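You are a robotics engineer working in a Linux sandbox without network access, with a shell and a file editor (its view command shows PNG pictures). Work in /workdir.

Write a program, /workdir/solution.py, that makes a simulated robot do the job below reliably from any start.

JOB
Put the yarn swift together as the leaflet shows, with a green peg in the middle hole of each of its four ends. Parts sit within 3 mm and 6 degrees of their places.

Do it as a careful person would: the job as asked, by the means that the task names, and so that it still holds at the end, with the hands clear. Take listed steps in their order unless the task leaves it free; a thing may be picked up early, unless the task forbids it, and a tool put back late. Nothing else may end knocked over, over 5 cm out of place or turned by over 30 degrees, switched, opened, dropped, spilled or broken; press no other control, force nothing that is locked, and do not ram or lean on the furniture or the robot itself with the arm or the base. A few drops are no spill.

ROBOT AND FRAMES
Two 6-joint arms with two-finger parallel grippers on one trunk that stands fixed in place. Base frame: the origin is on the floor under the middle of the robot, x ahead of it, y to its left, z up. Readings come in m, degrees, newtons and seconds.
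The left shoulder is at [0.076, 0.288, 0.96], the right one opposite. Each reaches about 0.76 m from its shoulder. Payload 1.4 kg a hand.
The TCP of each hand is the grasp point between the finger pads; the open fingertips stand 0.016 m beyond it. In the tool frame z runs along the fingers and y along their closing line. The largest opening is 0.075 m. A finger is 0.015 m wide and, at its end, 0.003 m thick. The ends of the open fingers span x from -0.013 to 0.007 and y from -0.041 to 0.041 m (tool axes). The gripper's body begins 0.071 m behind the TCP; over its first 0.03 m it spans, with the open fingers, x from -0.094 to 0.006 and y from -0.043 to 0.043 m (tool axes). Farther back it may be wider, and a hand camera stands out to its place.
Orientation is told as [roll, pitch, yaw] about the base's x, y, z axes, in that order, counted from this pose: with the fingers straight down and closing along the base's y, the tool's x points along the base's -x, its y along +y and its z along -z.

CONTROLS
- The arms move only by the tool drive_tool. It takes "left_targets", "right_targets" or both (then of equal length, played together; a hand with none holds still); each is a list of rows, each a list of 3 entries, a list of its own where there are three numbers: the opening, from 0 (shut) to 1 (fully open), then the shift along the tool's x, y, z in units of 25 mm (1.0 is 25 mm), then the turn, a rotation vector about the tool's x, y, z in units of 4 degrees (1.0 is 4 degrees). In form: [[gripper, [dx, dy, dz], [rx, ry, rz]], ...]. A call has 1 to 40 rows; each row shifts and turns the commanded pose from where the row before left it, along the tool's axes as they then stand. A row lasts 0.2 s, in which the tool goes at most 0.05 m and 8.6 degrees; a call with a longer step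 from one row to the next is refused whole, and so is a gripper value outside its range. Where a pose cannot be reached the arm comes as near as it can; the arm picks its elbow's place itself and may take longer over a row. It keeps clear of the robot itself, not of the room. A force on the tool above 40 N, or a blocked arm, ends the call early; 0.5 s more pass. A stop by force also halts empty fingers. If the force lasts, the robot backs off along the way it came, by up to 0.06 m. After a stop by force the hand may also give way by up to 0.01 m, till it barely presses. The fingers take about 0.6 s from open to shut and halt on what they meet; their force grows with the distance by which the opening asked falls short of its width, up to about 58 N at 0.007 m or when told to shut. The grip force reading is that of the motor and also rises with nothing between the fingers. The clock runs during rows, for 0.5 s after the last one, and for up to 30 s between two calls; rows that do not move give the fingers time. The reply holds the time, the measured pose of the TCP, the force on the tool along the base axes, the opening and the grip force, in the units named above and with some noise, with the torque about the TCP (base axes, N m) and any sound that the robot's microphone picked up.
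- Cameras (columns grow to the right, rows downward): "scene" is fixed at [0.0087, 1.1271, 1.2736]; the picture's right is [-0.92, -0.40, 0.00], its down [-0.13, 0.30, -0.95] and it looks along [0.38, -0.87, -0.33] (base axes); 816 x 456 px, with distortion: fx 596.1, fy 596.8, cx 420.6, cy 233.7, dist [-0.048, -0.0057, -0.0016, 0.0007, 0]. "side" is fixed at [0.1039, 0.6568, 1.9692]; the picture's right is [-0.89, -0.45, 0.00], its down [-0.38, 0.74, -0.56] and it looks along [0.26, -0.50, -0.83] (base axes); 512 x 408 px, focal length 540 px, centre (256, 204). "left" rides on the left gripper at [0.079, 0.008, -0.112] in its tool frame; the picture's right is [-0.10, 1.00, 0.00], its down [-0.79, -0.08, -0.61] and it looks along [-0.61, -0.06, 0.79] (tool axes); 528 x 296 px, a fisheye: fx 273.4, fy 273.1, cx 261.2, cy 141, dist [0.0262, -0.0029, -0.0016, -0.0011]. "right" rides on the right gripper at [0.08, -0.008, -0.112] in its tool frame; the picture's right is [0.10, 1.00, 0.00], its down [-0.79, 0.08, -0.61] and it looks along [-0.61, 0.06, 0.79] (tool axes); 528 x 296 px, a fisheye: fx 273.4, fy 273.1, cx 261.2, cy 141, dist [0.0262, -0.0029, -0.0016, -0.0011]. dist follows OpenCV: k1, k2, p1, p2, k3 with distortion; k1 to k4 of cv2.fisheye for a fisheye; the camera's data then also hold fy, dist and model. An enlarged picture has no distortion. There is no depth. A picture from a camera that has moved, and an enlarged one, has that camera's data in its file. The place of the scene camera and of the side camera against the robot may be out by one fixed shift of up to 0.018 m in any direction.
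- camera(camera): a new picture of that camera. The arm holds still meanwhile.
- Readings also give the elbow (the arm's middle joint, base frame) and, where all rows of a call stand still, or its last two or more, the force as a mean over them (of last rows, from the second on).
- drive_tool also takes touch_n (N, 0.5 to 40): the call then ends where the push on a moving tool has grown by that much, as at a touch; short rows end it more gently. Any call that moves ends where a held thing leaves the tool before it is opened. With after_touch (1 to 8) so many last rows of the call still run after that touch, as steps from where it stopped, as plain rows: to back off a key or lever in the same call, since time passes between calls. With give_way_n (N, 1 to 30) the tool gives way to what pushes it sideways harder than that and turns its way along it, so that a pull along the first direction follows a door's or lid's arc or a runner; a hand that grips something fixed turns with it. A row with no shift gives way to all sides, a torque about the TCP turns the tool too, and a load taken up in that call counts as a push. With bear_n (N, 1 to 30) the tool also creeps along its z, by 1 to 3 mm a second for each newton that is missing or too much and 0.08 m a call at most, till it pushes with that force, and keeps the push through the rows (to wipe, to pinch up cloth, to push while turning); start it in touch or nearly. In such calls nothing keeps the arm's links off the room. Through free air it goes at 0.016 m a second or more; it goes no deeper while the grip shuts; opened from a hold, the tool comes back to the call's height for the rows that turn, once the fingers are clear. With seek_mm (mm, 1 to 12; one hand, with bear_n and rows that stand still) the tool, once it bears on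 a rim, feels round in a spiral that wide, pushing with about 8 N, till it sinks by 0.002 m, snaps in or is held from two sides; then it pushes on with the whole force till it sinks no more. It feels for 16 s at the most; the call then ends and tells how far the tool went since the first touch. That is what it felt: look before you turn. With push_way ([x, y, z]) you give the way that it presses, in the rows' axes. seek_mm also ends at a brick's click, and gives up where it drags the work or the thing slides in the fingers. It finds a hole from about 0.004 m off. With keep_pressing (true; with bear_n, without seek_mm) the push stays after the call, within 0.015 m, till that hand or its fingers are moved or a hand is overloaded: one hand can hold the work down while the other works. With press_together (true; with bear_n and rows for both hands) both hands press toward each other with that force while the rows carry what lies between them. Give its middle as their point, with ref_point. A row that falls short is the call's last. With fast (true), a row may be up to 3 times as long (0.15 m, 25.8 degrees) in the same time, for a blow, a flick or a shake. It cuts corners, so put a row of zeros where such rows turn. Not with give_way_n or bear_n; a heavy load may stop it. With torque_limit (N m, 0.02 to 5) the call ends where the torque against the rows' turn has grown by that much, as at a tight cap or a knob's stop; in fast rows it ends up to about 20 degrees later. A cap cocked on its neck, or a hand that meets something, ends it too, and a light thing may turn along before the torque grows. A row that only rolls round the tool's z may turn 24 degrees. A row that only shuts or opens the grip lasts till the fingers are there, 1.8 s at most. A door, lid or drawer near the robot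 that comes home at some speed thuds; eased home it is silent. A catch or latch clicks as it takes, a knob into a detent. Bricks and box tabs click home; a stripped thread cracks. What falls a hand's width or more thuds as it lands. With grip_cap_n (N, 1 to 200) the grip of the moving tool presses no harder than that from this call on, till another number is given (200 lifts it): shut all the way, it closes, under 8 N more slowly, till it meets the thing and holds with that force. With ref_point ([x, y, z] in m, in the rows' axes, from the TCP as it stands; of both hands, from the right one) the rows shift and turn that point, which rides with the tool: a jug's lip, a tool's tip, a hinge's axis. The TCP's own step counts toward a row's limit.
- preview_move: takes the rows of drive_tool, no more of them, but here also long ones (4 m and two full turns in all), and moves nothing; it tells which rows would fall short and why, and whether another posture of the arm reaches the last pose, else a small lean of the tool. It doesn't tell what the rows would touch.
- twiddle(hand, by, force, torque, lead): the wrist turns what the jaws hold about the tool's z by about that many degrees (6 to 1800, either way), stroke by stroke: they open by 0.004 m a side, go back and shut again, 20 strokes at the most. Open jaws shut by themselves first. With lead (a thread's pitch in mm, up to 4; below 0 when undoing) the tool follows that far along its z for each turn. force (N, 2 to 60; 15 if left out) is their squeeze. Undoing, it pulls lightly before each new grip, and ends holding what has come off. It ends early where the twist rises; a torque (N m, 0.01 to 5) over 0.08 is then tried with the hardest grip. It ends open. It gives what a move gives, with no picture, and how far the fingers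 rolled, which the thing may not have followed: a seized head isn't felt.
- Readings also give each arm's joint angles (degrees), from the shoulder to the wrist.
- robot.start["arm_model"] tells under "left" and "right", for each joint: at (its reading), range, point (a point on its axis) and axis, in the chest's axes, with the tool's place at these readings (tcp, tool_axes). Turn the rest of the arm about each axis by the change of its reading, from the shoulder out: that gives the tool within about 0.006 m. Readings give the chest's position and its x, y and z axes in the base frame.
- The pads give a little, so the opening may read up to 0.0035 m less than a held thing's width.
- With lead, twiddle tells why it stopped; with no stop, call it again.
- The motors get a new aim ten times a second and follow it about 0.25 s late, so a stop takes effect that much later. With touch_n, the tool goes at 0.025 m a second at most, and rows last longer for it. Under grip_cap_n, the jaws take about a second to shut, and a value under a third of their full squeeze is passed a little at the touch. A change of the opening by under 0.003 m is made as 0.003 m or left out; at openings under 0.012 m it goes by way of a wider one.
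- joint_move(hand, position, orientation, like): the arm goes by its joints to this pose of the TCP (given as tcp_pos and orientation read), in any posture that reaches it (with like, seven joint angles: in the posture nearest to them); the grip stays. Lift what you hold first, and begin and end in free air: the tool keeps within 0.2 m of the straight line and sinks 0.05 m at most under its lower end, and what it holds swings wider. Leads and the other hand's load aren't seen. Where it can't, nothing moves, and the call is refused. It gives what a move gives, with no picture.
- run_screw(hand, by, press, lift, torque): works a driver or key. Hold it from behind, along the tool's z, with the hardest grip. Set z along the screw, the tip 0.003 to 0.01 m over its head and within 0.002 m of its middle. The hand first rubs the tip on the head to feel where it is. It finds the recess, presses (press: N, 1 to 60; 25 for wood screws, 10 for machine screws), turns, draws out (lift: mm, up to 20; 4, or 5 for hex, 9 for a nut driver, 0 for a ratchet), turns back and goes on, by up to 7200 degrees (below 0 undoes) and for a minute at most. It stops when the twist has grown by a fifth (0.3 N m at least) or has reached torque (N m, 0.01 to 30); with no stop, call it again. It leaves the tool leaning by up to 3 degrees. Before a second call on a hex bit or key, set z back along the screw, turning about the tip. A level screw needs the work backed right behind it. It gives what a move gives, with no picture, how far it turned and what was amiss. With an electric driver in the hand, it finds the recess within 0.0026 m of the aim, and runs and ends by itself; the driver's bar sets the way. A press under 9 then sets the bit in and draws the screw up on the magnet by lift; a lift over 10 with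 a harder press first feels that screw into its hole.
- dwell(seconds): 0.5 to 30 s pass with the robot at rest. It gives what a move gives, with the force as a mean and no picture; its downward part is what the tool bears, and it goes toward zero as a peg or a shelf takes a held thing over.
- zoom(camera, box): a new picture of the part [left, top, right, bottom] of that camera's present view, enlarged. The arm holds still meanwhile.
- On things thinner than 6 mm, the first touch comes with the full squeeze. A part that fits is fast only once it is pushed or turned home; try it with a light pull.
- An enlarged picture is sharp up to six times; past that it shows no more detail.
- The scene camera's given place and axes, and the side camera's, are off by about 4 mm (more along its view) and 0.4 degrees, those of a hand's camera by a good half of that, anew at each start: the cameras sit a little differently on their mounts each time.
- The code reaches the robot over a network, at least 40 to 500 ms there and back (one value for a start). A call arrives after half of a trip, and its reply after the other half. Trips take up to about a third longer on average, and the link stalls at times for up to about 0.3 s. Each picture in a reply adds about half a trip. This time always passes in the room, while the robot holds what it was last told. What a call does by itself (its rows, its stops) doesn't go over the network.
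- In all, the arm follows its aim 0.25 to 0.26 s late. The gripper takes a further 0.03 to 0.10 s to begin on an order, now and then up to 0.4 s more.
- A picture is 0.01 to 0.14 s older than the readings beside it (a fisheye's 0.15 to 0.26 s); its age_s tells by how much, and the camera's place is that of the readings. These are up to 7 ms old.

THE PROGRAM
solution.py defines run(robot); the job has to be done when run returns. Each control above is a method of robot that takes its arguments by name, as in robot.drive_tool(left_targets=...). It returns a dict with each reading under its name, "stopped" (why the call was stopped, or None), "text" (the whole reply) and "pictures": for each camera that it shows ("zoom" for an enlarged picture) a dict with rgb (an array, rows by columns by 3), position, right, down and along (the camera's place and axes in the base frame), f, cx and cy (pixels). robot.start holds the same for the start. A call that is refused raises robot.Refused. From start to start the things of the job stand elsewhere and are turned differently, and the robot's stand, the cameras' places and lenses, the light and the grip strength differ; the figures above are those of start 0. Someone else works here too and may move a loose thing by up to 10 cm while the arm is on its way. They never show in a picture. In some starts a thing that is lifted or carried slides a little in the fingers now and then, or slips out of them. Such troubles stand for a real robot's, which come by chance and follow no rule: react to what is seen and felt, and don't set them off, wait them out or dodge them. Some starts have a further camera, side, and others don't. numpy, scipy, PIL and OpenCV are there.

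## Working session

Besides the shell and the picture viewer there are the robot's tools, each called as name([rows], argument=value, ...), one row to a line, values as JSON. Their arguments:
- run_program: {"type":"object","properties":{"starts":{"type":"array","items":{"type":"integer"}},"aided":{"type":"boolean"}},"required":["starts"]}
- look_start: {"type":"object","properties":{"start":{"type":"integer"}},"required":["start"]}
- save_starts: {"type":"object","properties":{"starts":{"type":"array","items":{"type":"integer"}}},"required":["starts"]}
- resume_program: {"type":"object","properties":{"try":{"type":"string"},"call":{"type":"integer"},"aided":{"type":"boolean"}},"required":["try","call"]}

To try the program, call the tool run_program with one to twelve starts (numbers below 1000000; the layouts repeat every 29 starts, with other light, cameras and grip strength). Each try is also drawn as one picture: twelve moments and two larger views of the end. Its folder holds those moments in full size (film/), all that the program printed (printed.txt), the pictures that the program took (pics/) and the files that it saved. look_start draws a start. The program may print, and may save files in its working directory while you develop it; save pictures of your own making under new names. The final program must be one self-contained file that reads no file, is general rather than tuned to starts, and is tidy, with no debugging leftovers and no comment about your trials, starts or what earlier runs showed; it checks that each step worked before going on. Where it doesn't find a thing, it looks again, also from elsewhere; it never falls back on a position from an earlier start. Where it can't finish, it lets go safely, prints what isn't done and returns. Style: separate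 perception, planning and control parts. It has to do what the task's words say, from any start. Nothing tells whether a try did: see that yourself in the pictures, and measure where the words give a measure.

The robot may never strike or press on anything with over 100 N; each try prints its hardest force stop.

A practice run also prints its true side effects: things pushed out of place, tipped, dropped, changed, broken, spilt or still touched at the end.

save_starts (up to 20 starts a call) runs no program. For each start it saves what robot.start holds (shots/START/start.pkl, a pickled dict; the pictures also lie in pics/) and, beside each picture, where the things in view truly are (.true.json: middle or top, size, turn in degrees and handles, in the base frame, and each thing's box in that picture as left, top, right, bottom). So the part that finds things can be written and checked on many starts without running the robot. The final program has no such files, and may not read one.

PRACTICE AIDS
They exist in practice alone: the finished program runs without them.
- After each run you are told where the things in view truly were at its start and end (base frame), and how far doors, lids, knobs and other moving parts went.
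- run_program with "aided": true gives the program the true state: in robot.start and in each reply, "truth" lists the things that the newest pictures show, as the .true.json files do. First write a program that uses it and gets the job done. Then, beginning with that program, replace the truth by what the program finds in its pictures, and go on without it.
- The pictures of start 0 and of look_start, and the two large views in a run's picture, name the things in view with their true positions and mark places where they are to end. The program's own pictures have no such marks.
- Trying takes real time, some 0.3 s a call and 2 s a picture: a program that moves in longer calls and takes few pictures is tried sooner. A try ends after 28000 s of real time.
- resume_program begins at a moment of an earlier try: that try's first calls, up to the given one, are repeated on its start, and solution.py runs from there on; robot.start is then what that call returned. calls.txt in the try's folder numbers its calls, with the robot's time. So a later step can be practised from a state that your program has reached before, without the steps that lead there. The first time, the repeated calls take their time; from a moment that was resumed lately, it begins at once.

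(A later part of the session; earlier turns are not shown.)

```bash
cd /workdir; cat src/e_job.py
```

```text
SURVEY_POINTS = [(0.45, 0.3), (0.45, 0.03), (0.58, 0.32), (0.72, 0.4), (0.6, 0.05), (0.36, 0.28), (0.33, 0.03)]


class Unfinished(Exception):
    """The job cannot be taken any further."""


@dataclass
class Load:
    """What the working hand holds."""
    name: str
    plan: Transfer
    pose: np.ndarray    # in the tool frame
    origin: np.ndarray  # the tool's pose when it took the part


class Workplace:
    """The two hands, what they know of the table, and their ways of moving and looking about."""

    def __init__(self, robot):
        self.hands = {side: Hand(robot, side) for side in SIDES}
        self.arms = [hand.arm for hand in self.hands.values()]
        self.scene = Scene()
        self.reckoning = Reckoning(self.arms, self.scene)
        self.hand = None    # the hand at work
        self.load = None

    def travel(self, goal):
        hand, load, points = self.hand, self.load, np.zeros((0, 3))
        if load:
            points = carry(load.pose, self.scene.things[load.name].shape.edges["point"][::3])
        obstacles = self.scene.obstacles(load and load.name)
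        return hand.move(*plan_route(hand.arm, hand.pose, goal, hand.opening, points, obstacles))

    def park(self):
        if self.hand:
            self.travel(rest_pose(self.hand.side))
        self.hand = None

    def use(self, side):
        if self.hand is not self.hands[side]:
            self.park()
            self.hand = self.hands[side]
        return self.hand

    def look(self, view=WIDE_VIEW, unsure=(), missing=(), swift_lost=False, far=False):
        """Takes a picture, updates the scene and the arms' models; returns the names seen.

        Unless it looks far, it leaves out distant things that were once seen from nearer.
        """
        scene, hand, load = self.scene, self.hand, self.load
        picture = hand.picture(self.reckoning, view)
        if load:
            shape = scene.things[load.name].shape
            doubt = spread((0.4, 1), 0.5, (0.7, 1.5), 0.7 if shape.boxes else 0.01)
            scene.things[load.name] = Item(shape, picture.tool @ load.pose, doubt, True, inverse(load.pose)[:3, 3])
        sighting = Sighting(picture, scene)
        if swift_lost:
            sighting.find_swift()
        new = [name for name in missing if sighting.discover(name)]
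        scene.things.update(sighting.items)
        limit = FARTHEST_VIEW if far else NEAR_VIEW
        near = [name for name, item in scene.things.items() if name not in BOARDS and not item.held
                and picture.remoteness(item.place) < max(limit, 1.2 * item.remoteness)]
        guesses = {name: scene.expected(name) for name in scene.things if name in new + near or load and name == load.name}
        for name in unsure:
            guess = scene.expected(name)
            guesses[name] = replace(guess, spread=spread(3, 3, 3, 3 if guess.shape.boxes else 0.01))
        for name in [*new, *unsure]:
            if name not in scene.built:
                self.reckoning.forget(name)
        sighting.recognise(guesses, unsure)
        self.reckoning.learn(hand.arm, hand.read, sighting.picture.tool, sighting.items, guesses)
        motion = hand.pose @ inverse(sighting.picture.tool)
        scene.update({name: item.moved(motion) for name, item in sighting.items.items()}, unsure)
        if load and load.name in sighting.items:
            load.pose = inverse(hand.pose) @ scene.things[load.name].pose
        return set(sighting.items)

    def missing(self):
        return [name for name in SHAPES if name not in self.scene.things]

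    def survey(self, least=0):
        """Looks the table over with both hands until every thing is found."""
        views = itertools.product((0, 35, -35), SURVEY_POINTS, ("right", "left"))
        for count, (swing, (x, y), side) in enumerate(views):
            if count >= least and not self.missing():
                return
            hand = self.use(side)
            self.travel(overview(hand.arm, (x, y * SIDES[side]), swing))
            self.look(missing=self.missing(), far=True)
        raise Unfinished("could not find the " + ", ".join(self.missing()))

    def lose(self, name, place):
        self.scene.built.pop(name, None)
        self.scene.things.pop(name)
        self.scene.lost[name] = place

    def search(self, name):
        """Looks for a thing that is no longer where it was: nearby first, then all over."""
        place = self.scene.lost[name]
        hand = self.use(min(SIDES, key=lambda side: np.linalg.norm(place - ARM_ROOT[side])))
        for swing in (0, 40, -40):
            self.travel(overview(hand.arm, place, swing))
            if name in self.look(missing=[name], far=True):
                return
        self.survey()

    def views_of_swift(self, unsure=()):
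        """Looks at the swift from side after side, even if it was shifted or its arms have spun; yields the names seen."""
        scene = self.scene
        wanted = [name for name in (*FEET, *ARMS) if name in scene.built and name not in unsure]
        for swing in (0, 35, -35, 65, -65):
            self.travel(overview(self.hand.arm, scene.swift[:3, 3], swing))
            for swift_lost in (False, True):
                before = scene.swift, scene.spin
                seen = self.look(unsure=unsure, swift_lost=swift_lost, far=True)
                if wanted[-1] in seen and len(seen & set(wanted)) >= min(2, len(wanted)):
                    yield seen
                    break
                scene.swift, scene.spin = before
                scene.arrange(scene.built)

    def search_swift(self):
        if not any(self.views_of_swift()):
            raise Unfinished("could not find the swift")


# ======================================================================================
# The job
# ======================================================================================

@dataclass(eq=False)
class Step:
    """A part and where it belongs."""
    name: str
    place: np.ndarray   # the part's final pose, in the frame of its host
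    host: str           # the part that it goes into; None for the swift's axis or the table
    gate: float         # its height over that place where it meets the pin or the hole
    handles: tuple = ()     # the steps whose pegs the other hand can hold the arms by; first that of the same arm


@dataclass
class Misfit:
    """How a part stands to its seat."""
    height: float
    miss: np.ndarray    # of its leading end from the seat's axis, along the room's x and y
    lean: float
    twist: float

    @classmethod
    def of(cls, item, seat):
        local = inverse(seat) @ item.pose
        end = carry(local, (0, 0, -TENON_LENGTH * (item.shape is PEG))) * (1, 1, 0)
        return cls(local[2, 3], (seat[:3, :3] @ end)[:2], lean_of(local),
                   abs(wrap(yaw_of(local), 180)) if item.shape.boxes else 0.0)


class Builder(Workplace):
    """Takes the parts one by one and fits them."""

    def __init__(self, robot):
        super().__init__(robot)
        self.helper = None  # while the other hand steadies the swift: that hand, its load and the load's step

    def seat(self, step):
        """The part's place on its host as that was last seen."""
        return (self.scene.things[step.host].pose if step.host else self.scene.swift) @ step.place

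    @staticmethod
    def hosts(step):
        """The parts that show where the seat is."""
        return {step.host} if step.host else set(FEET)

    def level_seat(self, step, turned=0.0):
        """The part's place with the swift at rest, and its arms turned on by this much."""
        swift = self.scene.swift
        rest = self.scene.place_of(step.host) if step.host else swift
        return swift @ turn("z", turned) @ inverse(swift) @ rest @ step.place

    def seats(self, step):
        """Where the hand has to bring the part: a peg also turns the arms back square."""
        return [self.level_seat(step, turned) for turned in (0.0, -self.scene.spin)[:1 + (step.name in PEGS)]]

    def steadied(self, step, takes):
        """How a peg can be fitted while the arms are held by another one: the transfer, its step and its hold; or None."""
        scene = self.scene
        for handle in step.handles:
            plans = handle.name in scene.built and plan_steadied(
                self.arms, takes, self.level_seat(step), scene.things[handle.name], scene.besides(step.name, handle.name))
            if plans:
                return plans[0], handle, plans[1]
        return None

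    def tool_at(self, seat, height):
        """The tool pose that holds the load this high over the seat."""
        return raised(seat, height) @ turn("z", self.load.plan.seat_spin) @ inverse(self.load.pose)

    # ---- taking and letting go

    def spot_again(self, name):
        """Makes sure that a thing is still where the hand is going."""
        if name not in self.look():
            self.hand.move(raised(self.hand.pose, 0.03))
            if name in self.scene.built:
                raise SwiftLost("the swift is not where it was")
            self.lose(name, self.scene.things[name].place)
            raise Mishap(f"the {name} is not where it was")

    def reach_for(self, name, plan):
        """Brings the open fingers round the part, looking before every step."""
        hand, grip, things = self.use(plan.arm.side), plan.grip, self.scene.things
        self.scene.reorient(name, plan.spin)
        clear, lined_up = grip.depth + 0.012, False
        hand.set_opening(grip.opening)
        self.travel(raised(things[name].pose @ grip.tool, clear + 0.04))
        for count in range(16):
            if lined_up:
                self.look()     # from this low the part may be hard to make out
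            else:
                self.spot_again(name)
            grasp = things[name].pose @ grip.tool
            off = (hand.pose - grasp)[:3, 3]
            aside, angle = np.hypot(*off[:2]), apart(hand.pose, grasp)[1]
            if np.linalg.norm(off) < 0.0018 + 0.0002 * count and angle < 2 + 0.1 * count:
                return
            if aside > 0.015 and off[2] < clear - 0.005:
                hand.nudge(raised(hand.pose, clear - off[2]))
            lined_up = off[2] < clear + 0.01 and aside < 0.0045 and angle < 4
            hand.nudge(raised(grasp, 0.0 if lined_up else clear))
        raise Mishap(f"the hand did not get to the {name}")

    def take(self, step, plan):
        """Grips a part, and lifts it unless it is on the pin or in its hole already."""
        name, scene, started = step.name, self.scene, self.is_started(step)
        self.reach_for(name, plan)
        hand, item = self.hand, scene.things[name]
        if started and not item.shape.boxes:
            plan = replace(plan, seat_spin=yaw_of(inverse(self.seat(step)) @ item.pose))
        load = Load(name, plan, inverse(hand.pose) @ item.pose, hand.pose)
        hand.set_opening(0.0)
        if abs(hand.opening - plan.grip.width) > 0.005:
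            hand.set_opening(plan.grip.opening)
            raise Mishap(f"the fingers did not close on the {name}")
        self.load = load
        scene.built.pop(name, None)
        if item.shape is SEATED_PEG:
            scene.things[name] = replace(item, shape=PEG)
            if item.place[2] < TABLE + SOCKET_TOP + 0.005:
                scene.sockets.append(Item(SOCKET, item.pose))
        if not started:
            hand.move(raised(hand.pose, 0.04), pace=0.008)
        if name in self.watch_load():
            offset = carry(load.pose, plan.grip.tool[:3, 3])[1]
            hand.recentre(offset)
            load.pose = shift(y=-offset) @ load.pose

    def holds(self):
        return self.hand.opening > self.load.plan.grip.width - 0.008

    def watch_load(self, view=WIDE_VIEW):
        """Looks at the held part and what is around it; returns the names seen."""
        if not self.holds():
            raise Mishap(f"the {self.load.name} has slipped out")
        return self.look(view)

    def let_go(self):
        hand, name, grip, things = self.hand, self.load.name, self.load.plan.grip, self.scene.things
        shape, pose = things[name].shape, hand.pose @ self.load.pose
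        things[name] = Item(SEATED_PEG if shape is PEG and lean_of(pose) < 45 else shape, pose)
        self.load = None
        hand.set_opening(grip.opening)
        hand.move(raised(hand.pose, grip.depth + 0.04), pace=0.012)

    def leave_in_place(self, step):
        self.let_go()
        self.scene.built[step.name] = self.scene.built.get(step.host, np.eye(4)) @ step.place

    def put_back(self):
        self.travel(raised(self.load.origin, 0.03))
        self.hand.nudge(self.load.origin)
        self.let_go()

    def set_down(self, place):
        """Sets the held part on the table, lets go of it and sees where it has come to rest."""
        name = self.load.name
        self.travel(self.tool_at(place, 0.03))
        for _ in range(6):
            self.watch_load()
            height = self.scene.things[name].place[2] - place[2, 3]
            if height < 0.0015:
                break
            self.hand.nudge(self.tool_at(place, 0.004 if height > 0.015 else -0.002))
        self.let_go()
        if name not in self.look(unsure=[name]):
            self.lose(name, place[:3, 3])

    def drag(self, name, plan):
        """Draws a flat part nearer with the shut fingertips."""
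        hand, things = self.use(plan.arm.side), self.scene.things

        def touch(height):
            return shift(*things[name].place + height * UP) @ plan.tool

        hand.set_opening(0.0)
        self.travel(touch(0.06))
        for height in (0.02, 0.006, 0.005):
            self.look()
            hand.nudge(touch(height))
        hand.nudge(touch(-0.007))
        hand.nudge(shift(*plan.way) @ touch(-0.007), touching=True)
        hand.move(raised(hand.pose, 0.05), pace=0.012)
        hand.set_opening(FULL_OPENING)
        self.lose(name, things[name].place + plan.way)

    def fetch(self, step):
        """Takes a part for fitting or, if it lies badly for that, brings it to lie better."""
        name, scene, seats, started = step.name, self.scene, self.seats(step), self.is_started(step)
        scene.settle(name)
        takes = ways_to_take(self.arms, scene.things[name], scene.besides(name), fitting=False)
        plans = not started and self.steadied(step, takes)
        plan = plans[0] if plans else plan_transfer(takes, seats, scene.besides(name))
        if not started and (not plan or plan.cost > CLASH):
            if scene.things[name].remoteness > NEAR_VIEW and name not in scene.lost:
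                return self.lose(name, scene.things[name].place)    # so that it is looked at from nearer
            relay = plan_relay(self.arms, scene, name, takes, seats)
            if relay:
                self.take(step, relay[1])
                return self.set_down(relay[0])
        if plan:
            return self.take(step, plan)
        drag = plan_drag(self.arms, scene, name)
< truncated lines 333-368 >
...elf.take(handle, plan)
        finally:
            self.helper = self.hand, self.load, handle
            self.hand, self.load, self.scene.other_hand = worker, load, [Item(HAND, self.hand.pose)]

    def dismiss_helper(self):
        """Has the other hand level the arm that it holds, let go and wait aside."""
        if not self.helper:
            return
        worker, load = self.hand, self.load
        (self.hand, self.load, handle), self.helper = self.helper, None
        self.scene.other_hand = [Item(HAND, worker.pose)]
        try:
            if self.load:
                with contextlib.suppress(Mishap):
                    self.plug_in(handle)
                self.leave_in_place(handle)
            else:
                self.hand.move(raised(self.hand.pose, 0.07), pace=0.012)
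            self.park()
        finally:
            self.hand, self.load, self.scene.other_hand = worker, load, []

    def prepare(self, step):
        """Plans anew for the held part, since the swift may have been moved; returns whether it is still held.

        It has the arm steadied where that can be done, and sets the part down if this grip will no longer do.
        """
        name, load, scene, seats = step.name, self.load, self.scene, self.seats(step)
        takes = [replace(load.plan, cost=0.0)]
        plans = self.steadied(step, takes)
        if plans:
            load.plan = plans[0]
            self.steady(step, *plans[1:])
            return True
        plan = plan_transfer(takes, seats, scene.besides(name))
        relay = (not plan or plan.cost > CLASH) and name not in PEGS and plan_relay(self.arms, scene, name, takes, seats)
        if relay:
            load.plan = relay[1]
            self.set_down(relay[0])
            return False
        if not plan:
            raise Unfinished(f"the {name}'s place is out of reach")
        load.plan = plan
        return True

    def approach(self, step):
        """Brings the held part near its seat, to where the camera has a free view of the pin or hole."""
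        load, scene = self.load, self.scene
        shape = scene.things[step.name].shape
        if step.name in PEGS:
            if not self.helper and set(PEGS) & set(scene.built):
                self.search_swift()
            self.carry_over(step)
            self.hand.nudge(self.tool_at(self.level_seat(step), step.gate + 0.025), pace=0.02)
            return self.measure(step, close=False)
        poses = [self.tool_at(self.seat(step), step.gate + 0.025) @ shift(y=aside)
                 for aside in ((0.04, -0.04) if step.gate else (0.0,))]
        self.travel(max(poses, key=lambda pose: min(self.hand.arm.margin(pose), 1000 * nearest_gap(
            carry(pose @ load.pose, shape.edges["point"]), scene.besides(step.name, *BOARDS, *scene.built)))))
        return self.measure(step)

    def hover(self, step, aim, misfit):
        """Brings the held part to rest just over its gate, with its leading end at the aim."""
        for count in range(20):
            height = misfit.height - step.gate
            off = np.linalg.norm(misfit.miss - aim)
            if 0.0015 < height < 0.007 and off < 0.0006 + 0.0001 * count and max(misfit.lean, misfit.twist) < 1.5:
                return
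            goal = max(0.0045, 0.25 * height, min(0.012, 0.5 * off))
            self.hand.nudge(shift(*aim) @ self.tool_at(self.level_seat(step), step.gate + goal), pace=0.013)
            misfit = self.measure(step)
        raise Mishap(f"the hand did not come to rest over the {step.name}'s place")

    def dive(self, step, aim):
        """Lowers the hovering part and coaxes it down the bevel; returns how it stands then."""
        push, goal, touching, stalled, last = aim, -0.004, False, 0, np.inf
        for _ in range(8):
            self.hand.nudge(shift(*push) @ self.tool_at(self.seat(step), step.gate + goal), pace=0.015, touching=touching)
            if stalled:
                self.hand.stir(0.001 + 0.0015 * stalled)
            misfit = self.measure(step)
            height, off = misfit.height - step.gate, misfit.miss - aim
            touching, on_flat = height < 0.0012, height > -0.0005
            stalled, last = (stalled + 1) * (touching and height > last - 0.0003), height
            if height < -0.0055 or on_flat and (stalled or np.linalg.norm(off) > 0.002) or stalled > 2:
                break
            push, goal = (push - off, height - 0.005) if touching else (aim, -0.004)
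        return misfit

    def thread(self, step, misfit):
        """Gets the held part started on the pin."""
        aim = np.zeros(2)
        for _ in range(10):
            self.hover(step, aim, misfit)
            misfit = self.dive(step, aim)
            height, off = misfit.height - step.gate, np.linalg.norm(misfit.miss)
            if height < -0.0055:
                return
            if -0.0005 < height < 0.0012:   # on the flat, so it is farther off than the bevel is wide
                aim = 0.7 * aim - 0.6 * unit(misfit.miss) * max(0.0, PIN_BEVEL + 0.0005 - off)
            self.hand.nudge(raised(self.hand.pose, 0.009 - min(height, 0.0)), touching=height < 0.0012)
            misfit = self.measure(step)
        raise Unfinished(f"the {step.name} would not go in")

    def sink(self, step):
        """Lowers the held part the rest of the way and presses it home."""
        height = Misfit.of(self.scene.things[step.name], self.seat(step)).height
        for _ in range(8):
            self.hand.nudge(self.tool_at(self.seat(step), max(height - 0.022, -0.003)), touching=True)
            if height < 0.019:
                self.hand.press(self.seat(step)[:3, 3], 3.5)
            height = self.measure(step).height
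            if height < 0.002:
                return

    def plug_in(self, step):
        """Lowers a peg into its hole by small steps, and turns the arms square with it if they are free.

        A tenon that binds tips the arm instead of sliding in. It is wiggled, and pressed once it is well in;
        the arm has to be level again before the fingers open.
        """
        scene, stalls, presses = self.scene, 0, 0
        for count in range(80):
            misfit = self.measure(step)
            above = Misfit.of(scene.things[step.name], self.level_seat(step)).height
            gap, tipped, askew = misfit.height - step.gate, misfit.height - above, scene.spin * (not self.helper)
            inside, home = gap < -0.005, misfit.height < 0.0022 + 0.0002 * presses
            if home and tipped < 0.0007 and (self.helper or tipped > -0.0012) and abs(askew) < 1.5:
                return
            stalls = (stalls + 1) * (tipped > 0.0009 and not home)
            if inside and stalls > 1:
                self.hand.press(self.seat(step)[:3, 3], min(3.5 + 1.5 * presses, 8.0))
                stalls, presses = 0, presses + 1
                continue
            lined_up = np.linalg.norm(misfit.miss) < (0.0007 + 0.00002 * count if gap > 0.0005 else 0.0015)
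            if gap > 0.0035 or gap > -0.0004 and not (lined_up and misfit.lean < 2):
                goal = step.gate + max(0.002, 0.25 * gap)
            elif stalls:
                goal = above if tipped < 0.002 else misfit.height - 0.0008
            elif gap > -0.002:
                goal = min(above, step.gate) - 0.0011
            elif home:
                goal = max(0.001, misfit.height - 0.0003)
            else:
                goal = max(0.001, above - 0.003)
            wiggle = (-1)**stalls * min(0.0005 * max(stalls - 1, 0), 0.002)
            seat = self.level_seat(step, -np.clip(askew, -5, 5) * inside) @ shift(wiggle)
            if inside:      # what is left of the miss is an error of sight
                seat = shift(*misfit.miss) @ seat
            self.hand.nudge(self.tool_at(seat, goal), pace=0.013 if gap > 0.0035 else 0.003)
        raise Mishap(f"the {step.name} would not go in")

    def deliver(self, step):
        """Fits the held part, lets go of it and checks that it sits."""
        name, started = step.name, self.is_started(step)
        if not step.gate:
            return self.set_down(self.seat(step))
        if not started and not self.prepare(step):
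            return
        misfit = None if started else self.approach(step)
        try:
            if name in PEGS:
                self.plug_in(step)
            else:
                if misfit:
                    self.thread(step, misfit)
                self.sink(step)
        except Mishap:
            if not self.is_started(step):   # once it is in, pulling it out again could upset the swift
                raise
        self.leave_in_place(step)
        self.dismiss_helper()
        self.inspect([step], self.look(unsure=[name]))

    def is_started(self, step):
        """Whether the part is on the pin or in its hole."""
        misfit = Misfit.of(self.scene.things[step.name], self.seat(step))
        return step.name in self.scene.built or (-0.004 < misfit.height < step.gate - 0.004
                                                 and np.linalg.norm(misfit.miss) < 0.005)

    def sits(self, step):
        item, seat = self.scene.things[step.name], self.seat(step)
        misfit = Misfit.of(item, seat)
        if not step.gate:
            return abs(misfit.height) < 0.004 and np.linalg.norm(misfit.miss) < 0.01 and misfit.lean < 3
        off, sight = item.place - seat[:3, 3], unit(item.place - (self.hand.pose @ self.hand.mount)[:3, 3])
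        return np.linalg.norm(off - 0.5 * (off @ sight) * sight) < 0.0027 and misfit.lean < 4.5

    def inspect(self, steps, seen=frozenset()):
        """Looks at parts that should be in place, unless they were just seen there; strikes off those that are not."""
        scene, astray = self.scene, {}

        def unproven(steps, seen):
            shown = [step for step in steps if step.name in seen and seen & self.hosts(step) - {step.name}]
            astray.update({step.name: scene.things[step.name] for step in shown})
            return [step for step in steps if step not in shown or not self.sits(step)]

        steps = unproven(steps, seen)
        if steps:
            self.hand.wait(3.0)
            for seen in itertools.islice(self.views_of_swift(unsure=[step.name for step in steps]), 3):
                steps = unproven(steps, seen)
                if not steps:
                    break
        for step in steps:
            self.lose(step.name, scene.things[step.name].place)
            if step.name in astray:
                scene.things[step.name] = astray[step.name]

    def recover(self):
        """After a mishap: notes a part that has left the fingers, and gets the hand clear."""
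        hand, load = self.hand, self.load
        if load and not self.holds():
            self.load = None
            self.lose(load.name, (hand.pose @ load.pose)[:3, 3])
            hand.set_opening(load.plan.grip.opening)
        hand.move(raised(hand.pose, max(0.0, TABLE + 0.16 - hand.pose[2, 3])), pace=0.012)
        self.dismiss_helper()

    def perform(self, step):
        """Goes on with a part from however things stand, until it is in its place."""
        name, scene, swift_lost = step.name, self.scene, False
        for attempt in range(12):
            if attempt == 4:
                step = replace(step, handles=())    # steadying the arm may be what fails
            try:
                if swift_lost:
                    self.search_swift()
                    swift_lost = False
                    if list(scene.built) == ["base"]:
                        self.set_base()
                if not self.load:
                    if name in self.missing():
                        self.search(name)
                    if name in scene.built or not step.gate and self.sits(step):
                        return
                    self.fetch(step)
                if self.load:
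                    self.deliver(step)
            except Mishap as mishap:
                print(f"Trying again: {mishap}.")
                swift_lost |= isinstance(mishap, SwiftLost)
                self.recover()
        raise Unfinished(f"the {name} does not sit in its place")

    # ---- the leaflet's steps

    def peg_steps(self):
        """The pegs, nearest first, each with its hole."""
        scene = self.scene
        holes = [(shift(way * PEG_HOLE, 0, BAR_HEIGHT / 2), arm) for arm in ARMS for way in (-1, 1)]
        pegs = sorted(PEGS, key=lambda name: np.linalg.norm(scene.things[name].place - scene.swift[:3, 3]))
        order = plan_pegs(self.arms, scene, pegs, [scene.place_of(arm) @ place for place, arm in holes])
        steps = {k: Step(name, *holes[k], TENON_LENGTH) for name, k in zip(pegs, order)}
        for k, step in steps.items():
            step.handles = tuple(steps[k ^ other] for other in (1, 2, 3))
        return list(steps.values())

    def set_base(self):
        """Brings the lone base to where there is room to build, and both arms can reach."""
        scene, site = self.scene, plan_site(self.arms, self.scene)
        if site is not None:
            if self.load:
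                self.put_back()
            scene.swift, scene.built = site, {}
            self.perform(Step("base", np.eye(4), None, 0.0))
        base = scene.things["base"]
        scene.swift = level(*base.place[:2], TABLE + BAR_HEIGHT / 2, yaw_of(base.pose))
        scene.built["base"] = np.eye(4)

    def build(self):
        scene = self.scene
        if not scene.built:
            for side in SIDES:
                self.use(side)
            self.survey(least=4)
            self.set_base()
        self.perform(Step("cross foot", turn("z", 90), None, PIN_TOP))
        self.perform(Step("disc", shift(z=DISC_SEAT), None, PIN_TOP - BAR_HEIGHT / 2))
        self.perform(Step("lower arm", shift(z=ARM_SEAT), None, PIN_TOP - ARM_SEAT + BAR_HEIGHT / 2))
        self.perform(Step("upper arm", turn("z", 90), "lower arm", PIN_TOP - ARM_SEAT))
        steps = self.steps = getattr(self, "steps", None) or self.peg_steps()
        for _ in range(6):
            for step in steps:
                self.perform(step)
            self.inspect([step for step in steps if step.name in scene.built])
            if abs(scene.spin) > 3:
                scene.built.pop(steps[-1].name, None)
            if all(name in scene.built for name in PEGS):
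                return
        raise Unfinished("the pegs do not stay in their places")

    def withdraw(self):
        """Puts back whatever the hand still holds, and parks it."""
        if self.load:
            self.put_back()
        self.dismiss_helper()
        self.park()


def run(robot):
    builder = Builder(robot)
    try:
        builder.build()
        print("The yarn swift is together.")
    except (Unfinished, Mishap, robot.Refused) as reason:
        print(f"Not finished: {reason}.")
    try:
        builder.withdraw()
    except (Mishap, robot.Refused) as reason:
        print(f"The hands are not parked: {reason}.")
```

```bash
cd /workdir; sed -n 328,372p src/e_job.py; cat src/d_control.py
```

```text
                self.take(step, relay[1])
                return self.set_down(relay[0])
        if plan:
            return self.take(step, plan)
        drag = plan_drag(self.arms, scene, name)
        if not drag:
            raise Unfinished(f"the {name} is out of reach")
        self.drag(name, drag)

    # ---- fitting

    def measure(self, step, close=True):
        """The held part's misfit, from one picture that shows both the part and its seat."""
        view = WIDE_VIEW
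        if close and step.name in PEGS:
            around = carry(self.seat(step), corners((-0.04, -0.04, 0), (0.04, 0.04, 0)))
            view = self.hand.view_of(np.r_[around, carry(self.hand.pose @ self.load.pose, [(0, 0, PEG_LENGTH + 0.005)])])
        for view in (view, WIDE_VIEW):
            seen = self.watch_load(view)
            if step.name in seen and seen & self.hosts(step):
                return Misfit.of(self.scene.things[step.name], self.seat(step))
        if step.name in seen:
            raise SwiftLost("the swift is not where it was")
        raise Mishap(f"the {step.name} cannot be made out between the fingers")

    def carry_over(self, step):
        """Brings the held peg over its place, higher than the seated ones."""
        if not self.travel(self.tool_at(self.level_seat(step), step.gate + PEG_LENGTH + 0.015)):
            raise Mishap(f"the hand did not get over the {step.name}'s place")

    def steady(self, step, handle, plan):
        """Has the other hand hold a seated peg.

        An arm tips at a light touch, and as it springs back it shakes the loose pegs out.
        """
        worker, load = self.hand, self.load
        if worker.pose[1, 3] * SIDES[worker.side] < 0:    # it stands in the other arm's way
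            self.carry_over(step)
        self.hand, self.load, self.scene.other_hand = self.hands[plan.arm.side], None, [Item(HAND, worker.pose)]
        try:
            self.take(handle, plan)
        finally:
            self.helper = self.hand, self.load, handle
            self.hand, self.load, self.scene.other_hand = worker, load, [Item(HAND, self.hand.pose)]



# ======================================================================================
# Control
# ======================================================================================

ROW_SHIFT, ROW_TURN, ROWS_PER_CALL = 0.025, 4.0, 40
LARGEST_LAG = spread(20, 25, 4, 4)
WIDE_VIEW = np.radians([-41, -31, 41, 31])


class Mishap(Exception):
    """A step went wrong in a way that calls for a fresh look and another go."""


class SwiftLost(Mishap):
    """The swift is not where it was last seen."""


class Hand:
    """One arm with its gripper and camera; all poses are true ones, as far as they are known."""

    def __init__(self, robot, side):
        self.robot, self.side, self.arm = robot, side, ArmModel(side)
        self._note(robot.start)
        shot = robot.start["pictures"][side]
        self.focal, self.centre, self.size = shot["f"], (shot["cx"], shot["cy"]), shot["rgb"].shape[1::-1]
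        self.mount = self.told_mount = inverse(self.read) @ camera_pose(shot)
        self.aim, self.order = self.read, min(1.0, self.opening / FULL_OPENING)
        self.lag, self.trail, self.gains = np.zeros(6), np.zeros(6), None

    def _note(self, reply):
        angles = reply[f"{self.side}_orientation"]
        self.read = rigid(Rotation.from_euler("xyz", angles, degrees=True).as_matrix() @ FINGERS_DOWN,
                          reply[f"{self.side}_tcp_pos"])
        self.opening = reply[f"{self.side}_gripper_width"]

    @property
    def pose(self):
        return self.arm.true_pose(self.read)

    def _drive(self, aims):
        """Sends the commanded pose through the aims; returns whether the arm could reach them all."""
        aims = [self.aim, *aims, aims[-1]]
        steps = [untwist(inverse(first) @ second) for first, second in zip(aims, aims[1:])]
        rows = [[self.order, (step[:3] / ROW_SHIFT).tolist(), (np.degrees(step[3:]) / ROW_TURN).tolist()]
                for step in steps]
        for step in np.diff(joints_of(self.side, np.array(aims))[0], axis=0):
            self.trail = np.clip(self.trail + step, -JOINT_PLAY, JOINT_PLAY)
        reached = True
        for first in range(0, len(rows), ROWS_PER_CALL):
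            reply = self.robot.drive_tool(**{f"{self.side}_targets": rows[first:first + ROWS_PER_CALL]})
            self._note(reply)
            if reply["stopped"]:
                self.aim = self.read
                raise Mishap(f"the {self.side} hand was stopped ({reply['stopped']})")
            reached &= "out of reach" not in reply["text"]
        reached &= np.all(abs(sway_between(self.read, aims[-1])) < LARGEST_LAG)
        self.aim = aims[-1] if reached else self.read
        return reached

    def _glide(self, waypoints, pace):
        """Rows' aims through the waypoints, easing in and out of each leg.

        The arm strays from its readings where the joints' errors change quickly, so it goes slowly there.
        """
        aims, start, shares = [], self.aim, np.linspace(0, 1, 9)
        for end in waypoints:
            poses = blend(self.side, start, end, shares)
            joints, errors = joints_of(self.side, np.array(poses))[0], [self.arm.joint_errors(pose) for pose in poses]
            steps = np.c_[np.array([apart(*pair) for pair in zip(poses, poses[1:])]) / (pace, 4),
                          np.diff(joints, axis=0) / 4.5, np.diff(errors, axis=0) / 0.6]
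            rows = np.r_[0, np.cumsum(abs(steps).max(axis=1))]
            count = int(np.ceil(rows[-1] - 0.01))
            eased = rows[-1] * (1 - np.cos(np.pi * np.arange(1, count) / max(count, 1))) / 2
            aims += blend(self.side, start, end, np.interp(eased, rows, shares)) + [end] * (count > 0)
            start = end
        return aims or [start]

    def move(self, *waypoints, pace=0.025):
        """Goes through free air; returns whether it has come near the last waypoint."""
        for path in (waypoints, waypoints[-1:]):
            if self._drive(self._glide([self.arm.read_pose(pose) for pose in path], pace)):
                break
        return apart(self.pose, waypoints[-1])[0] < 0.03

    def nudge(self, goal, pace=0.008, touching=False):
        """Goes to a pose nearby, making up for the arm's sag and for the play of joints that turn back."""
        start = joints_of(self.side, self.aim)[0] - self.trail
        if not touching:
            self.lag = sway_between(self.read, forward(self.side, start))
        goal = self.arm.read_pose(goal)
        end = joints_of(self.side, swayed(goal[:3, 3], self.lag) @ goal)[0]
        trail = np.where(abs(end - start) > JOINT_PLAY / 4, np.sign(end - start) * JOINT_PLAY, self.trail)
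        self._drive(self._glide([forward(self.side, joints + trail) for joints in (start, end)], pace))

    def give(self, point):
        """The motion by which the soft arm yields to one newton that pushes up at the point."""
        joints, tip = joints_of(self.side, self.read)[0], self.pose[:3, 3]
        slopes = np.array([sway_between(self.read, forward(self.side, joints + 0.01 * step)) for step in np.eye(6)])
        slopes /= np.radians(0.01)
        return slopes.T @ (slopes @ np.r_[UP, np.cross(point - tip, UP)] / JOINT_STIFFNESS)

    def press(self, point, force):
        """Pushes straight down at the point with about this force, and lets up again."""
        low = swayed(self.aim[:3, 3], -force * self.give(point)) @ self.aim
        self._drive(blend(self.side, self.aim, low, [0.2, 0.4, 0.6, 0.8, 1, 1, 1, 0.6, 0.3, 0]))

    def stir(self, radius):
        """Circles sideways about the present aim, to free a part that rests on a rim."""
        angles = np.radians(np.arange(0, 481, 40))
        self._drive([shift(radius * np.cos(angle), radius * np.sin(angle)) @ self.aim for angle in angles] + [self.aim])

    def set_opening(self, opening):
        self.order = opening / FULL_OPENING
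        self._drive([self.aim] * 3)

    def wait(self, seconds):
        self._note(self.robot.dwell(seconds=seconds))

    def view_of(self, points):
        """The angles, left, top, right and bottom, within which the camera sees the points."""
        local = carry(inverse(self.pose @ self.mount), points)
        angles = unit(local[:, :2]) * np.arctan2(np.hypot(local[:, 0], local[:, 1]), local[:, 2])[:, None]
        return np.r_[angles.min(axis=0) - 0.05, angles.max(axis=0) + 0.05]

    def picture(self, reckoning, view):
        box = np.clip(view * self.focal + np.tile(self.centre, 2), 0, np.tile(self.size, 2))
        shot = self.robot.zoom(camera=self.side, box=[int(edge) for edge in box])["pictures"]["zoom"]
        self.read = camera_pose(shot) @ inverse(self.told_mount)
        picture = Picture(shot, self.mount, *reckoning.expect(self.arm, self.read), self.opening, self.gains)
        self.gains = picture.gains
        return picture

    def recentre(self, offset):
        """Takes in that the camera shows the middle of the jaws this far along the tool's y."""
        self.mount = shift(y=-offset) @ self.mount
        self.arm.errors[self.arm.TOOL] += (0, 1000 * offset, 0)
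```

```bash
cd /workdir; cat src/c_planning.py
```

```text
# ======================================================================================
# Planning
# ======================================================================================

SIDES = {"left": 1, "right": -1}
PEG_HOLE = HOLE_OFFSETS[1]
DISC_SEAT = (BAR_HEIGHT + DISC_HEIGHT) / 2
ARM_SEAT = BAR_HEIGHT + DISC_HEIGHT
CLASH = 100.0           # the cost from which on a plan may touch something on its way
FITTING_ROOM = 10.0     # the margin that an arm needs to move finely
SHIFTING_COST = 15.0    # what it takes to be worth moving the base before building on it


@dataclass
class Grip:
    """A way to hold a part."""
    tool: np.ndarray    # the tool's pose in the part's frame
    width: float
    opening: float      # of the fingers on the way to the part and away from it
    depth: float        # how far the fingertips reach down past the part's top
    spins: tuple        # the turns about its axis that leave the part the same
    cost: float
    fine: bool = True   # whether the part can be fitted in this grip, and not only be shifted


@dataclass
class Transfer:
    """How one hand takes a part, turned by spin about its axis, and sets it down again."""
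    arm: ArmModel
    grip: Grip
    spin: float
    seat_spin: float
    cost: float


@dataclass
class Drag:
    """How one hand draws a part over the table with its shut fingertips."""
    arm: ArmModel
    tool: np.ndarray    # the tool's pose, from the part's place along the room's axes
    way: np.ndarray


def on_fingertips(tool):
    """The tool's pose, shifted so that the lowest corner of the fingertips is at the origin."""
    z, rear, front, _ = FINGER_SECTIONS[0]
    return shift(*-min(carry(tool, [(rear, 0, z), (front, 0, z)]), key=lambda corner: corner[2])) @ tool


def grip_at(x, tip_height, tilt):
    """The tool pose whose lowest fingertip corner is at this height."""
    return shift(x, 0, tip_height + on_fingertips(pointing(tilt))[2, 3]) @ pointing(tilt)


def grips_for(shape):
    """The grips that suit a part."""
    around = tuple(range(0, 360, 15))
    if shape is DISC:
        return [Grip(grip_at(-0.012 * np.sin(np.radians(tilt)) - 0.002, -0.0035, tilt), 2 * DISC_RADIUS, 0.066,
                     0.01, around, (tilt / 12)**2, fine=tilt < 30) for tilt in (5, 15, 22, 28, 35, 42, 47)]
    if shape is SEATED_PEG:
        return [Grip(grip_at(0.0, PEG_LENGTH - depth, tilt), 2 * PEG_RADIUS, 0.04, depth, around,
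                     ((tilt - 15) / 10)**2 + 100 * (0.05 - depth))
                for tilt in (10, 20, 28, 35, 42) for depth in (0.05, 0.03)]
    if shape is PEG:    # lying; fingers that lean toward the tenon can stand it up
        return [Grip(inverse(LYING) @ grip_at(0.065, -0.0055, tilt), 2 * PEG_RADIUS, 0.036, 0.014,
                     tuple(range(0, 360, 10)), abs(tilt + 32) / 10, fine=tilt < -20)
                for tilt in (-32, -25, -10, 5, 20, 35)]
    return [Grip(grip_at(-offset, -0.0045, tilt), BAR_WIDTH, 0.052, 0.014, (0, 180),
                 ((tilt - 15) / 9)**2 + 700 * (offset - 0.048))
            for tilt in (5, 15, 25, 35) for offset in (0.048, 0.065)]


def reach_cost(margin, room=0.0):
    return np.where(margin > 2, np.maximum(38 - margin, 0)**2 / 30 + CLASH * (margin < room), np.inf)


def crowding_cost(tool, opening, things):
    """The cost of having the hand close to things; beyond CLASH if it would touch them."""
    fingers, body = (carry(tool, points) for points in gripper_points(opening))
    boards, others = ([item for item in things if (item.shape is BOARD) == flat] for flat in (True, False))
    floor = min(fingers[:, 2].min() - TABLE, nearest_gap(fingers, boards), body[:, 2].min() - TABLE, nearest_gap(body, boards))
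    gap = min(nearest_gap(fingers, others), nearest_gap(body, others) - 0.005, 10 * floor)
    return 2000 * max(0.0, 0.012 - gap) if gap > 0 else CLASH - 5000 * gap


def crossing_cost(side, tool):
    """The cost of reaching over toward the other arm where that one rests; beyond CLASH if they would meet."""
    other = next(other for other in SIDES if other != side)
    across = SIDES[other] * tool[1, 3]
    if across < 0.1:
        return 0.0
    gap = balls_gap(arm_balls(side, np.array([tool, raised(tool, 0.1)])), arm_balls(other, rest_pose(other)[None]))
    return 100 * (across - 0.1) + CLASH * (gap < 0.02)


def spin_costs(arm, poses, grip, room):
    """For each spin, what it costs the arm to have the tool at a part in all these poses; and the first tool pose."""
    tools = np.array([[pose @ turn("z", spin) @ grip.tool for spin in grip.spins] for pose in poses])
    costs = reach_cost(np.minimum(arm.margin(tools), arm.margin(raised(tools, 0.05))).min(axis=0), room)
    costs = costs + 0.02 * abs(arm.read_joints(tools[0])[0][:, 5])
    costs[tools[0, :, 2, 3] - abs(tools[0, :, 2, 1]) * grip.opening < TABLE] = np.inf
    return costs, tools[0]


def best_spin(arm, poses, grip, things, room=0.0):
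    """The cheapest way to have the tool at a part in the first pose, and go on to the others: cost and spin."""
    costs, tools = spin_costs(arm, poses, grip, room)
    best = (np.inf, 0.0)
    for k in np.argsort(costs):
        if costs[k] < best[0]:
            cost = costs[k] + crowding_cost(tools[k], grip.opening, things) + crossing_cost(arm.side, tools[k])
            best = min(best, (cost, grip.spins[k]))
    return best


def ways_to_take(arms, item, things, fitting=True):
    """The beginnings of transfers: for each hand and grip, the easiest way to take the item."""
    takes = []
    for arm, grip in itertools.product(arms, [grip for grip in grips_for(item.shape) if grip.fine or not fitting]):
        cost, spin = best_spin(arm, [item.pose], grip, things)
        takes.append(Transfer(arm, grip, spin, spin, cost + grip.cost))
    return takes


def plan_transfer(takes, seats, things, fitting=True):
    """The easiest way to end one of these transfers at the first seat and go on to the others, or None."""
    best, limit = None, 2 * CLASH
    for take in takes:
        if take.cost < limit and (take.grip.fine or not fitting):
            cost, spin = best_spin(take.arm, seats, take.grip, things, FITTING_ROOM * fitting)
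            if take.cost + cost < limit:
                best = replace(take, seat_spin=spin, cost=take.cost + cost)
                limit = best.cost
    return best


def stances(arm, seat, grip, things, heights):
    """The easy ways to have the tool at a seated peg: cost, spin, and the room the arm takes at these heights over it."""
    return [(cost + crowding_cost(tool, grip.opening, things), spin,
             arm_balls(arm.side, np.array([raised(tool, height) for height in heights])))
            for spin, cost, tool in zip(grip.spins, *spin_costs(arm, [seat], grip, FITTING_ROOM)) if cost < CLASH]


def plan_steadied(arms, takes, seat, handle, things):
    """The easiest way to end one of these transfers at a seat while the other hand holds the handle, a seated peg.

    Returns the transfer, whose cost includes that of the hold, and the hold; or None.
    """
    best, limit = None, CLASH
    for worker, helper in itertools.permutations(arms):
        puts = [(replace(take, seat_spin=spin, cost=take.cost + cost), balls)
                for take in takes if take.arm is worker and take.grip.fine and take.cost < CLASH
                for cost, spin, balls in stances(worker, seat, take.grip, things, (0.0, 0.06, 0.12))]
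        holds = [(Transfer(helper, grip, spin, spin, 0.5 * (cost + grip.cost)), balls)
                 for grip in grips_for(SEATED_PEG) if puts
                 for cost, spin, balls in stances(helper, handle.pose, grip, things, (0.0, 0.09))]
        for (put, its_balls), (hold, other_balls) in itertools.product(puts, holds):
            if put.cost + hold.cost < limit:
                gap = balls_gap(its_balls, other_balls)
                cost = put.cost + hold.cost + 1000 * max(0.0, 0.04 - gap)
                if gap > 0.012 and cost < limit:
                    best, limit = (replace(put, cost=cost), hold), cost
    return best


def plan_pegs(arms, scene, pegs, seats):
    """The order in which these pegs best go to the seats, of which the first and the last two share an arm.

    The first two pegs go into different arms, so that each can be held while its arm gets the other one;
    the first is also held while the second goes in.
    """
    @functools.cache
    def cost(seat, filled):
        peg, seated = scene.things[pegs[len(filled)]], {k: Item(SEATED_PEG, seats[k]) for k in filled}
        handle = seated.pop(seat ^ 1 if seat ^ 1 in filled else min(filled, default=None), None)
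        things = scene.besides(*pegs[:len(filled) + 1]) + list(seated.values())
        takes = ways_to_take(arms, peg, things)
        if handle:
            plans = plan_steadied(arms, takes, seats[seat], handle, things)
            return plans[0].cost if plans else 3 * CLASH
        transfer = plan_transfer(takes, [seats[seat]], things)
        return transfer.cost if transfer else 3 * CLASH

    return min((order for order in itertools.permutations(range(4)) if order[0] ^ 1 != order[1]),
               key=lambda order: sum(cost(seat, frozenset(order[:k])) for k, seat in enumerate(order)))


def table_points(scene, inset, step):
    """Points that are surely well on the table: those within the span of the two boards."""
    rim = np.concatenate([carry(board.pose, board.shape.edges["point"]) for board in scene.boards()])
    span = cv2.convexHull(rim[:, :2].astype(np.float32))
    return [(x, y) for x in np.arange(0.3, 0.66, step) for y in np.arange(-0.27, 0.28, step)
            if cv2.pointPolygonTest(span, (x, y), True) > inset]


def plan_relay(arms, scene, name, takes, seats):
    """A place from which the part can be taken for fitting, and the one of the transfers that gets it there; or None."""
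    item, things = scene.things[name], scene.besides(name)
    points = item.shape.edges["point"][::3]
    middle = shift(*np.mean(item.shape.bounds(), axis=0))
    attitude = (LYING if item.shape.colour == GREEN else np.eye(4)) @ inverse(middle)
    yaws, rest = range(0, 360, 360 if item.shape is DISC else 45), TABLE - carry(attitude, points)[:, 2].min()
    places = [level(x, y, rest, yaw) @ attitude for x, y in table_points(scene, 0.05, 0.04) for yaw in yaws]
    places = [place for place in places if nearest_gap(carry(place, points) * (1, 1, 0) + (TABLE + 0.003) * UP, things) > 0.02]
    if item.shape is PEG and lean_of(item.pose) > 86:
        places += [swayed((item.pose @ middle)[:3, 3], np.radians([0, 0, 0, 0, 0, yaw])) @ item.pose for yaw in yaws[1:]]
    onward = [plan_transfer(ways_to_take(arms, replace(item, pose=place), things), seats, things) for place in places]
    best = (2 * CLASH, None)
    for cost, k in sorted((plan.cost, k) for k, plan in enumerate(onward) if plan and plan.cost < CLASH):
        transfer = cost < best[0] and plan_transfer(takes, [places[k]], things, fitting=False)
        if transfer and cost + transfer.cost < best[0]:
            best = cost + transfer.cost, (places[k], transfer)
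    return best[1]


def plan_drag(arms, scene, name):
    """How to draw a flat part that is too far off for a grip nearer to an arm, or None."""
    item, things = scene.things[name], scene.besides(name)
    arm = min(arms, key=lambda arm: np.linalg.norm(item.place - ARM_ROOT[arm.side]))
    away = (item.place - ARM_ROOT[arm.side]) * (1, 1, 0)
    bearing = np.degrees(np.arctan2(away[1], away[0]))
    rim = carry(raised(item.pose, 0.002), item.shape.edges["point"][::3])
    ways = [np.zeros(3)]
    for aside in (0, 20, -20, 40, -40, 60, -60):
        steps = -np.arange(0.005, 0.13, 0.005)[:, None] * turn("z", bearing + aside)[:3, 0]
        ways += itertools.takewhile(lambda way: nearest_gap(rim + way, things) > 0.002, steps)
    way = min(ways, key=lambda way: np.linalg.norm(away + way) + 0.1 * np.linalg.norm(way))
    touch = shift(*0.012 * unit(way)) @ level(0, 0, rim[:, 2].max() - 0.002 - item.place[2], bearing)

    def cost(tool):
        tools = [shift(*item.place + share * way) @ tool for share in (0, 1)]
        return sum(reach_cost(arm.margin(raised(pose, 0.02))) + crowding_cost(pose, 0.0, things) for pose in tools)

    tool = min((touch @ on_fingertips(pointing(tilt) @ turn("z", spin))
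                for tilt in range(40, 70, 4) for spin in (-90, -75, -60, 60, 75, 90)), key=cost)
    return Drag(arm, tool, way) if np.linalg.norm(way) > 0.01 and cost(tool) < CLASH else None


def footprint():
    """Points around the crossed feet."""
    bar = np.array([(x, y * BAR_WIDTH, 0) for x in np.linspace(-0.5, 0.5, 13) * FOOT_LENGTH for y in (-0.5, 0.5)])
    return np.r_[bar, carry(turn("z", 90), bar)]


def site_costs(sites, bar_arm, peg_arm, boards, loose):
    """What it would cost to build the swift with its base at each of these poses."""
    def cheapest(arm, seats, shape, spins):
        margins = [(arm.margin(raised(seats @ turn("z", spin) @ grip.tool, 0.04)), grip.cost)
                   for grip in grips_for(shape) for spin in spins]
        return np.min([np.minimum(reach_cost(margin), CLASH - margin) + cost for margin, cost in margins], axis=0)

    costs = sum(2 * cheapest(bar_arm, sites @ level(0, 0, ARM_SEAT, yaw), FOOT, (0, 180)) for yaw in (0, 90))
    for yaw in range(0, 360, 90):
        holes = (sites @ turn("z", yaw) @ shift(PEG_HOLE, 0, ARM_SEAT + BAR_HEIGHT / 2))[:, :3, 3]
        away = holes - ARM_ROOT[peg_arm.side]
        seats = np.tile(np.eye(4), (len(sites), 1, 1))
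        seats[:, :3, 3] = holes
        seats[:, :3, :3] = Rotation.from_rotvec(np.outer(np.arctan2(away[:, 1], away[:, 0]), UP)).as_matrix()
        costs = costs + cheapest(peg_arm, seats, SEATED_PEG, (0,))
    feet = (footprint() @ sites[:, :3, :3].transpose(0, 2, 1) + sites[:, None, :3, 3]).reshape(-1, 3)
    gaps = [np.ones(len(feet))]
    for item in boards + loose:
        feet[:, 2] = item.place[2] - 0.002 * (item.shape is BOARD)
        gaps.append(item.shape.distance(carry(inverse(item.pose), feet)) - 0.02 * (item.shape is DISC))
    gap = np.min(gaps, axis=0).reshape(len(sites), -1).min(axis=1)
    return costs + np.where(gap > 0.012, 1000 * np.maximum(0.03 - gap, 0), np.inf)


def plan_site(arms, scene):
    """Where to bring the base, between the boards, so that it suits both arms; None if it may stay."""
    base, boards = scene.things["base"], scene.boards()
    loose = [item for item in scene.besides("base", *BOARDS) if not item.held]
    bar_arm, peg_arm = sorted(arms, key=lambda arm: -SIDES[arm.side] * scene.things["lower arm"].place[1])
    sites = np.array([level(x, y, TABLE + BAR_HEIGHT / 2, yaw) for yaw in range(0, 180, 15)
                      for x, y in table_points(scene, carry(turn("z", yaw), footprint())[:, 0].max() - 0.005, 0.015)])
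    costs = site_costs(np.r_[base.pose[None], sites], bar_arm, peg_arm, boards, loose)
    outside = np.linalg.norm(sites[:, :3, 3] - base.place, axis=1).min() > 0.02
    best, takes = (costs[0] + CLASH * outside, None), ways_to_take(arms, base, scene.besides("base"))
    for k in np.argsort(costs[1:])[:40]:
        if costs[k + 1] + SHIFTING_COST < best[0]:
            transfer = plan_transfer(takes, [sites[k]], scene.besides("base"))
            if transfer:
                best = min(best, (costs[k + 1] + SHIFTING_COST + 0.2 * transfer.cost, k), key=lambda pair: pair[0])
    return None if best[1] is None else sites[best[1]]


def rest_pose(side):
    return level(0.24, 0.34 * SIDES[side], TABLE + 0.28) @ pointing(10)


def overview(arm, point, swing=0.0):
    """A tool pose from which the hand's camera has the surroundings of the point in clear view."""
    away = np.subtract(point[:2], ARM_ROOT[arm.side][:2])
    target = level(*point[:2], TABLE + 0.04, np.degrees(np.arctan2(away[1], away[0])) + swing)
    poses = np.array([target @ pointing(tilt) @ turn("y", -sight) @ shift(z=-distance) @ turn("y", sight)
                      @ shift(*-CAMERA_PLACE) for distance in (0.45, 0.4, 0.35) for sight in (17, 11)
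                      for tilt in (25, 20, 30, 15, 10, 38)])
    poses = poses[poses[:, 2, 3] > TABLE + 0.19]
    return poses[np.argmax(np.minimum(arm.margin(poses), 11))]


def blend(side, start, end, shares):
    """Poses on the straight line between two, turning as the joints would."""
    first, last = joints_of(side, np.array([start, end]))[0]
    poses = [forward(side, first + share * (last - first)) for share in shares]
    return [rigid(pose[:3, :3], start[:3, 3] + share * (end - start)[:3, 3]) for pose, share in zip(poses, shares)]


def plan_route(arm, start, goal, opening, load, things):
    """Waypoints to the goal: straight if the way is free, else as little higher as needed."""
    points = np.concatenate([*gripper_points(opening), load])

    def gap(poses):
        return nearest_gap(np.concatenate([carry(pose, points) for pose in poses]), things)

    needed = min(0.018, 0.9 * gap([start]), 0.9 * gap([goal]))
    for lift in np.arange(0.0, 0.2, 0.02):
        height = min(start[2, 3], goal[2, 3]) + lift
        first, last = (raised(pose, max(0.0, height - pose[2, 3])) for pose in (start, goal))
        if gap(blend(arm.side, first, last, np.linspace(0, 1, 25))) >= needed:
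            break
    return [first, last, goal]
```

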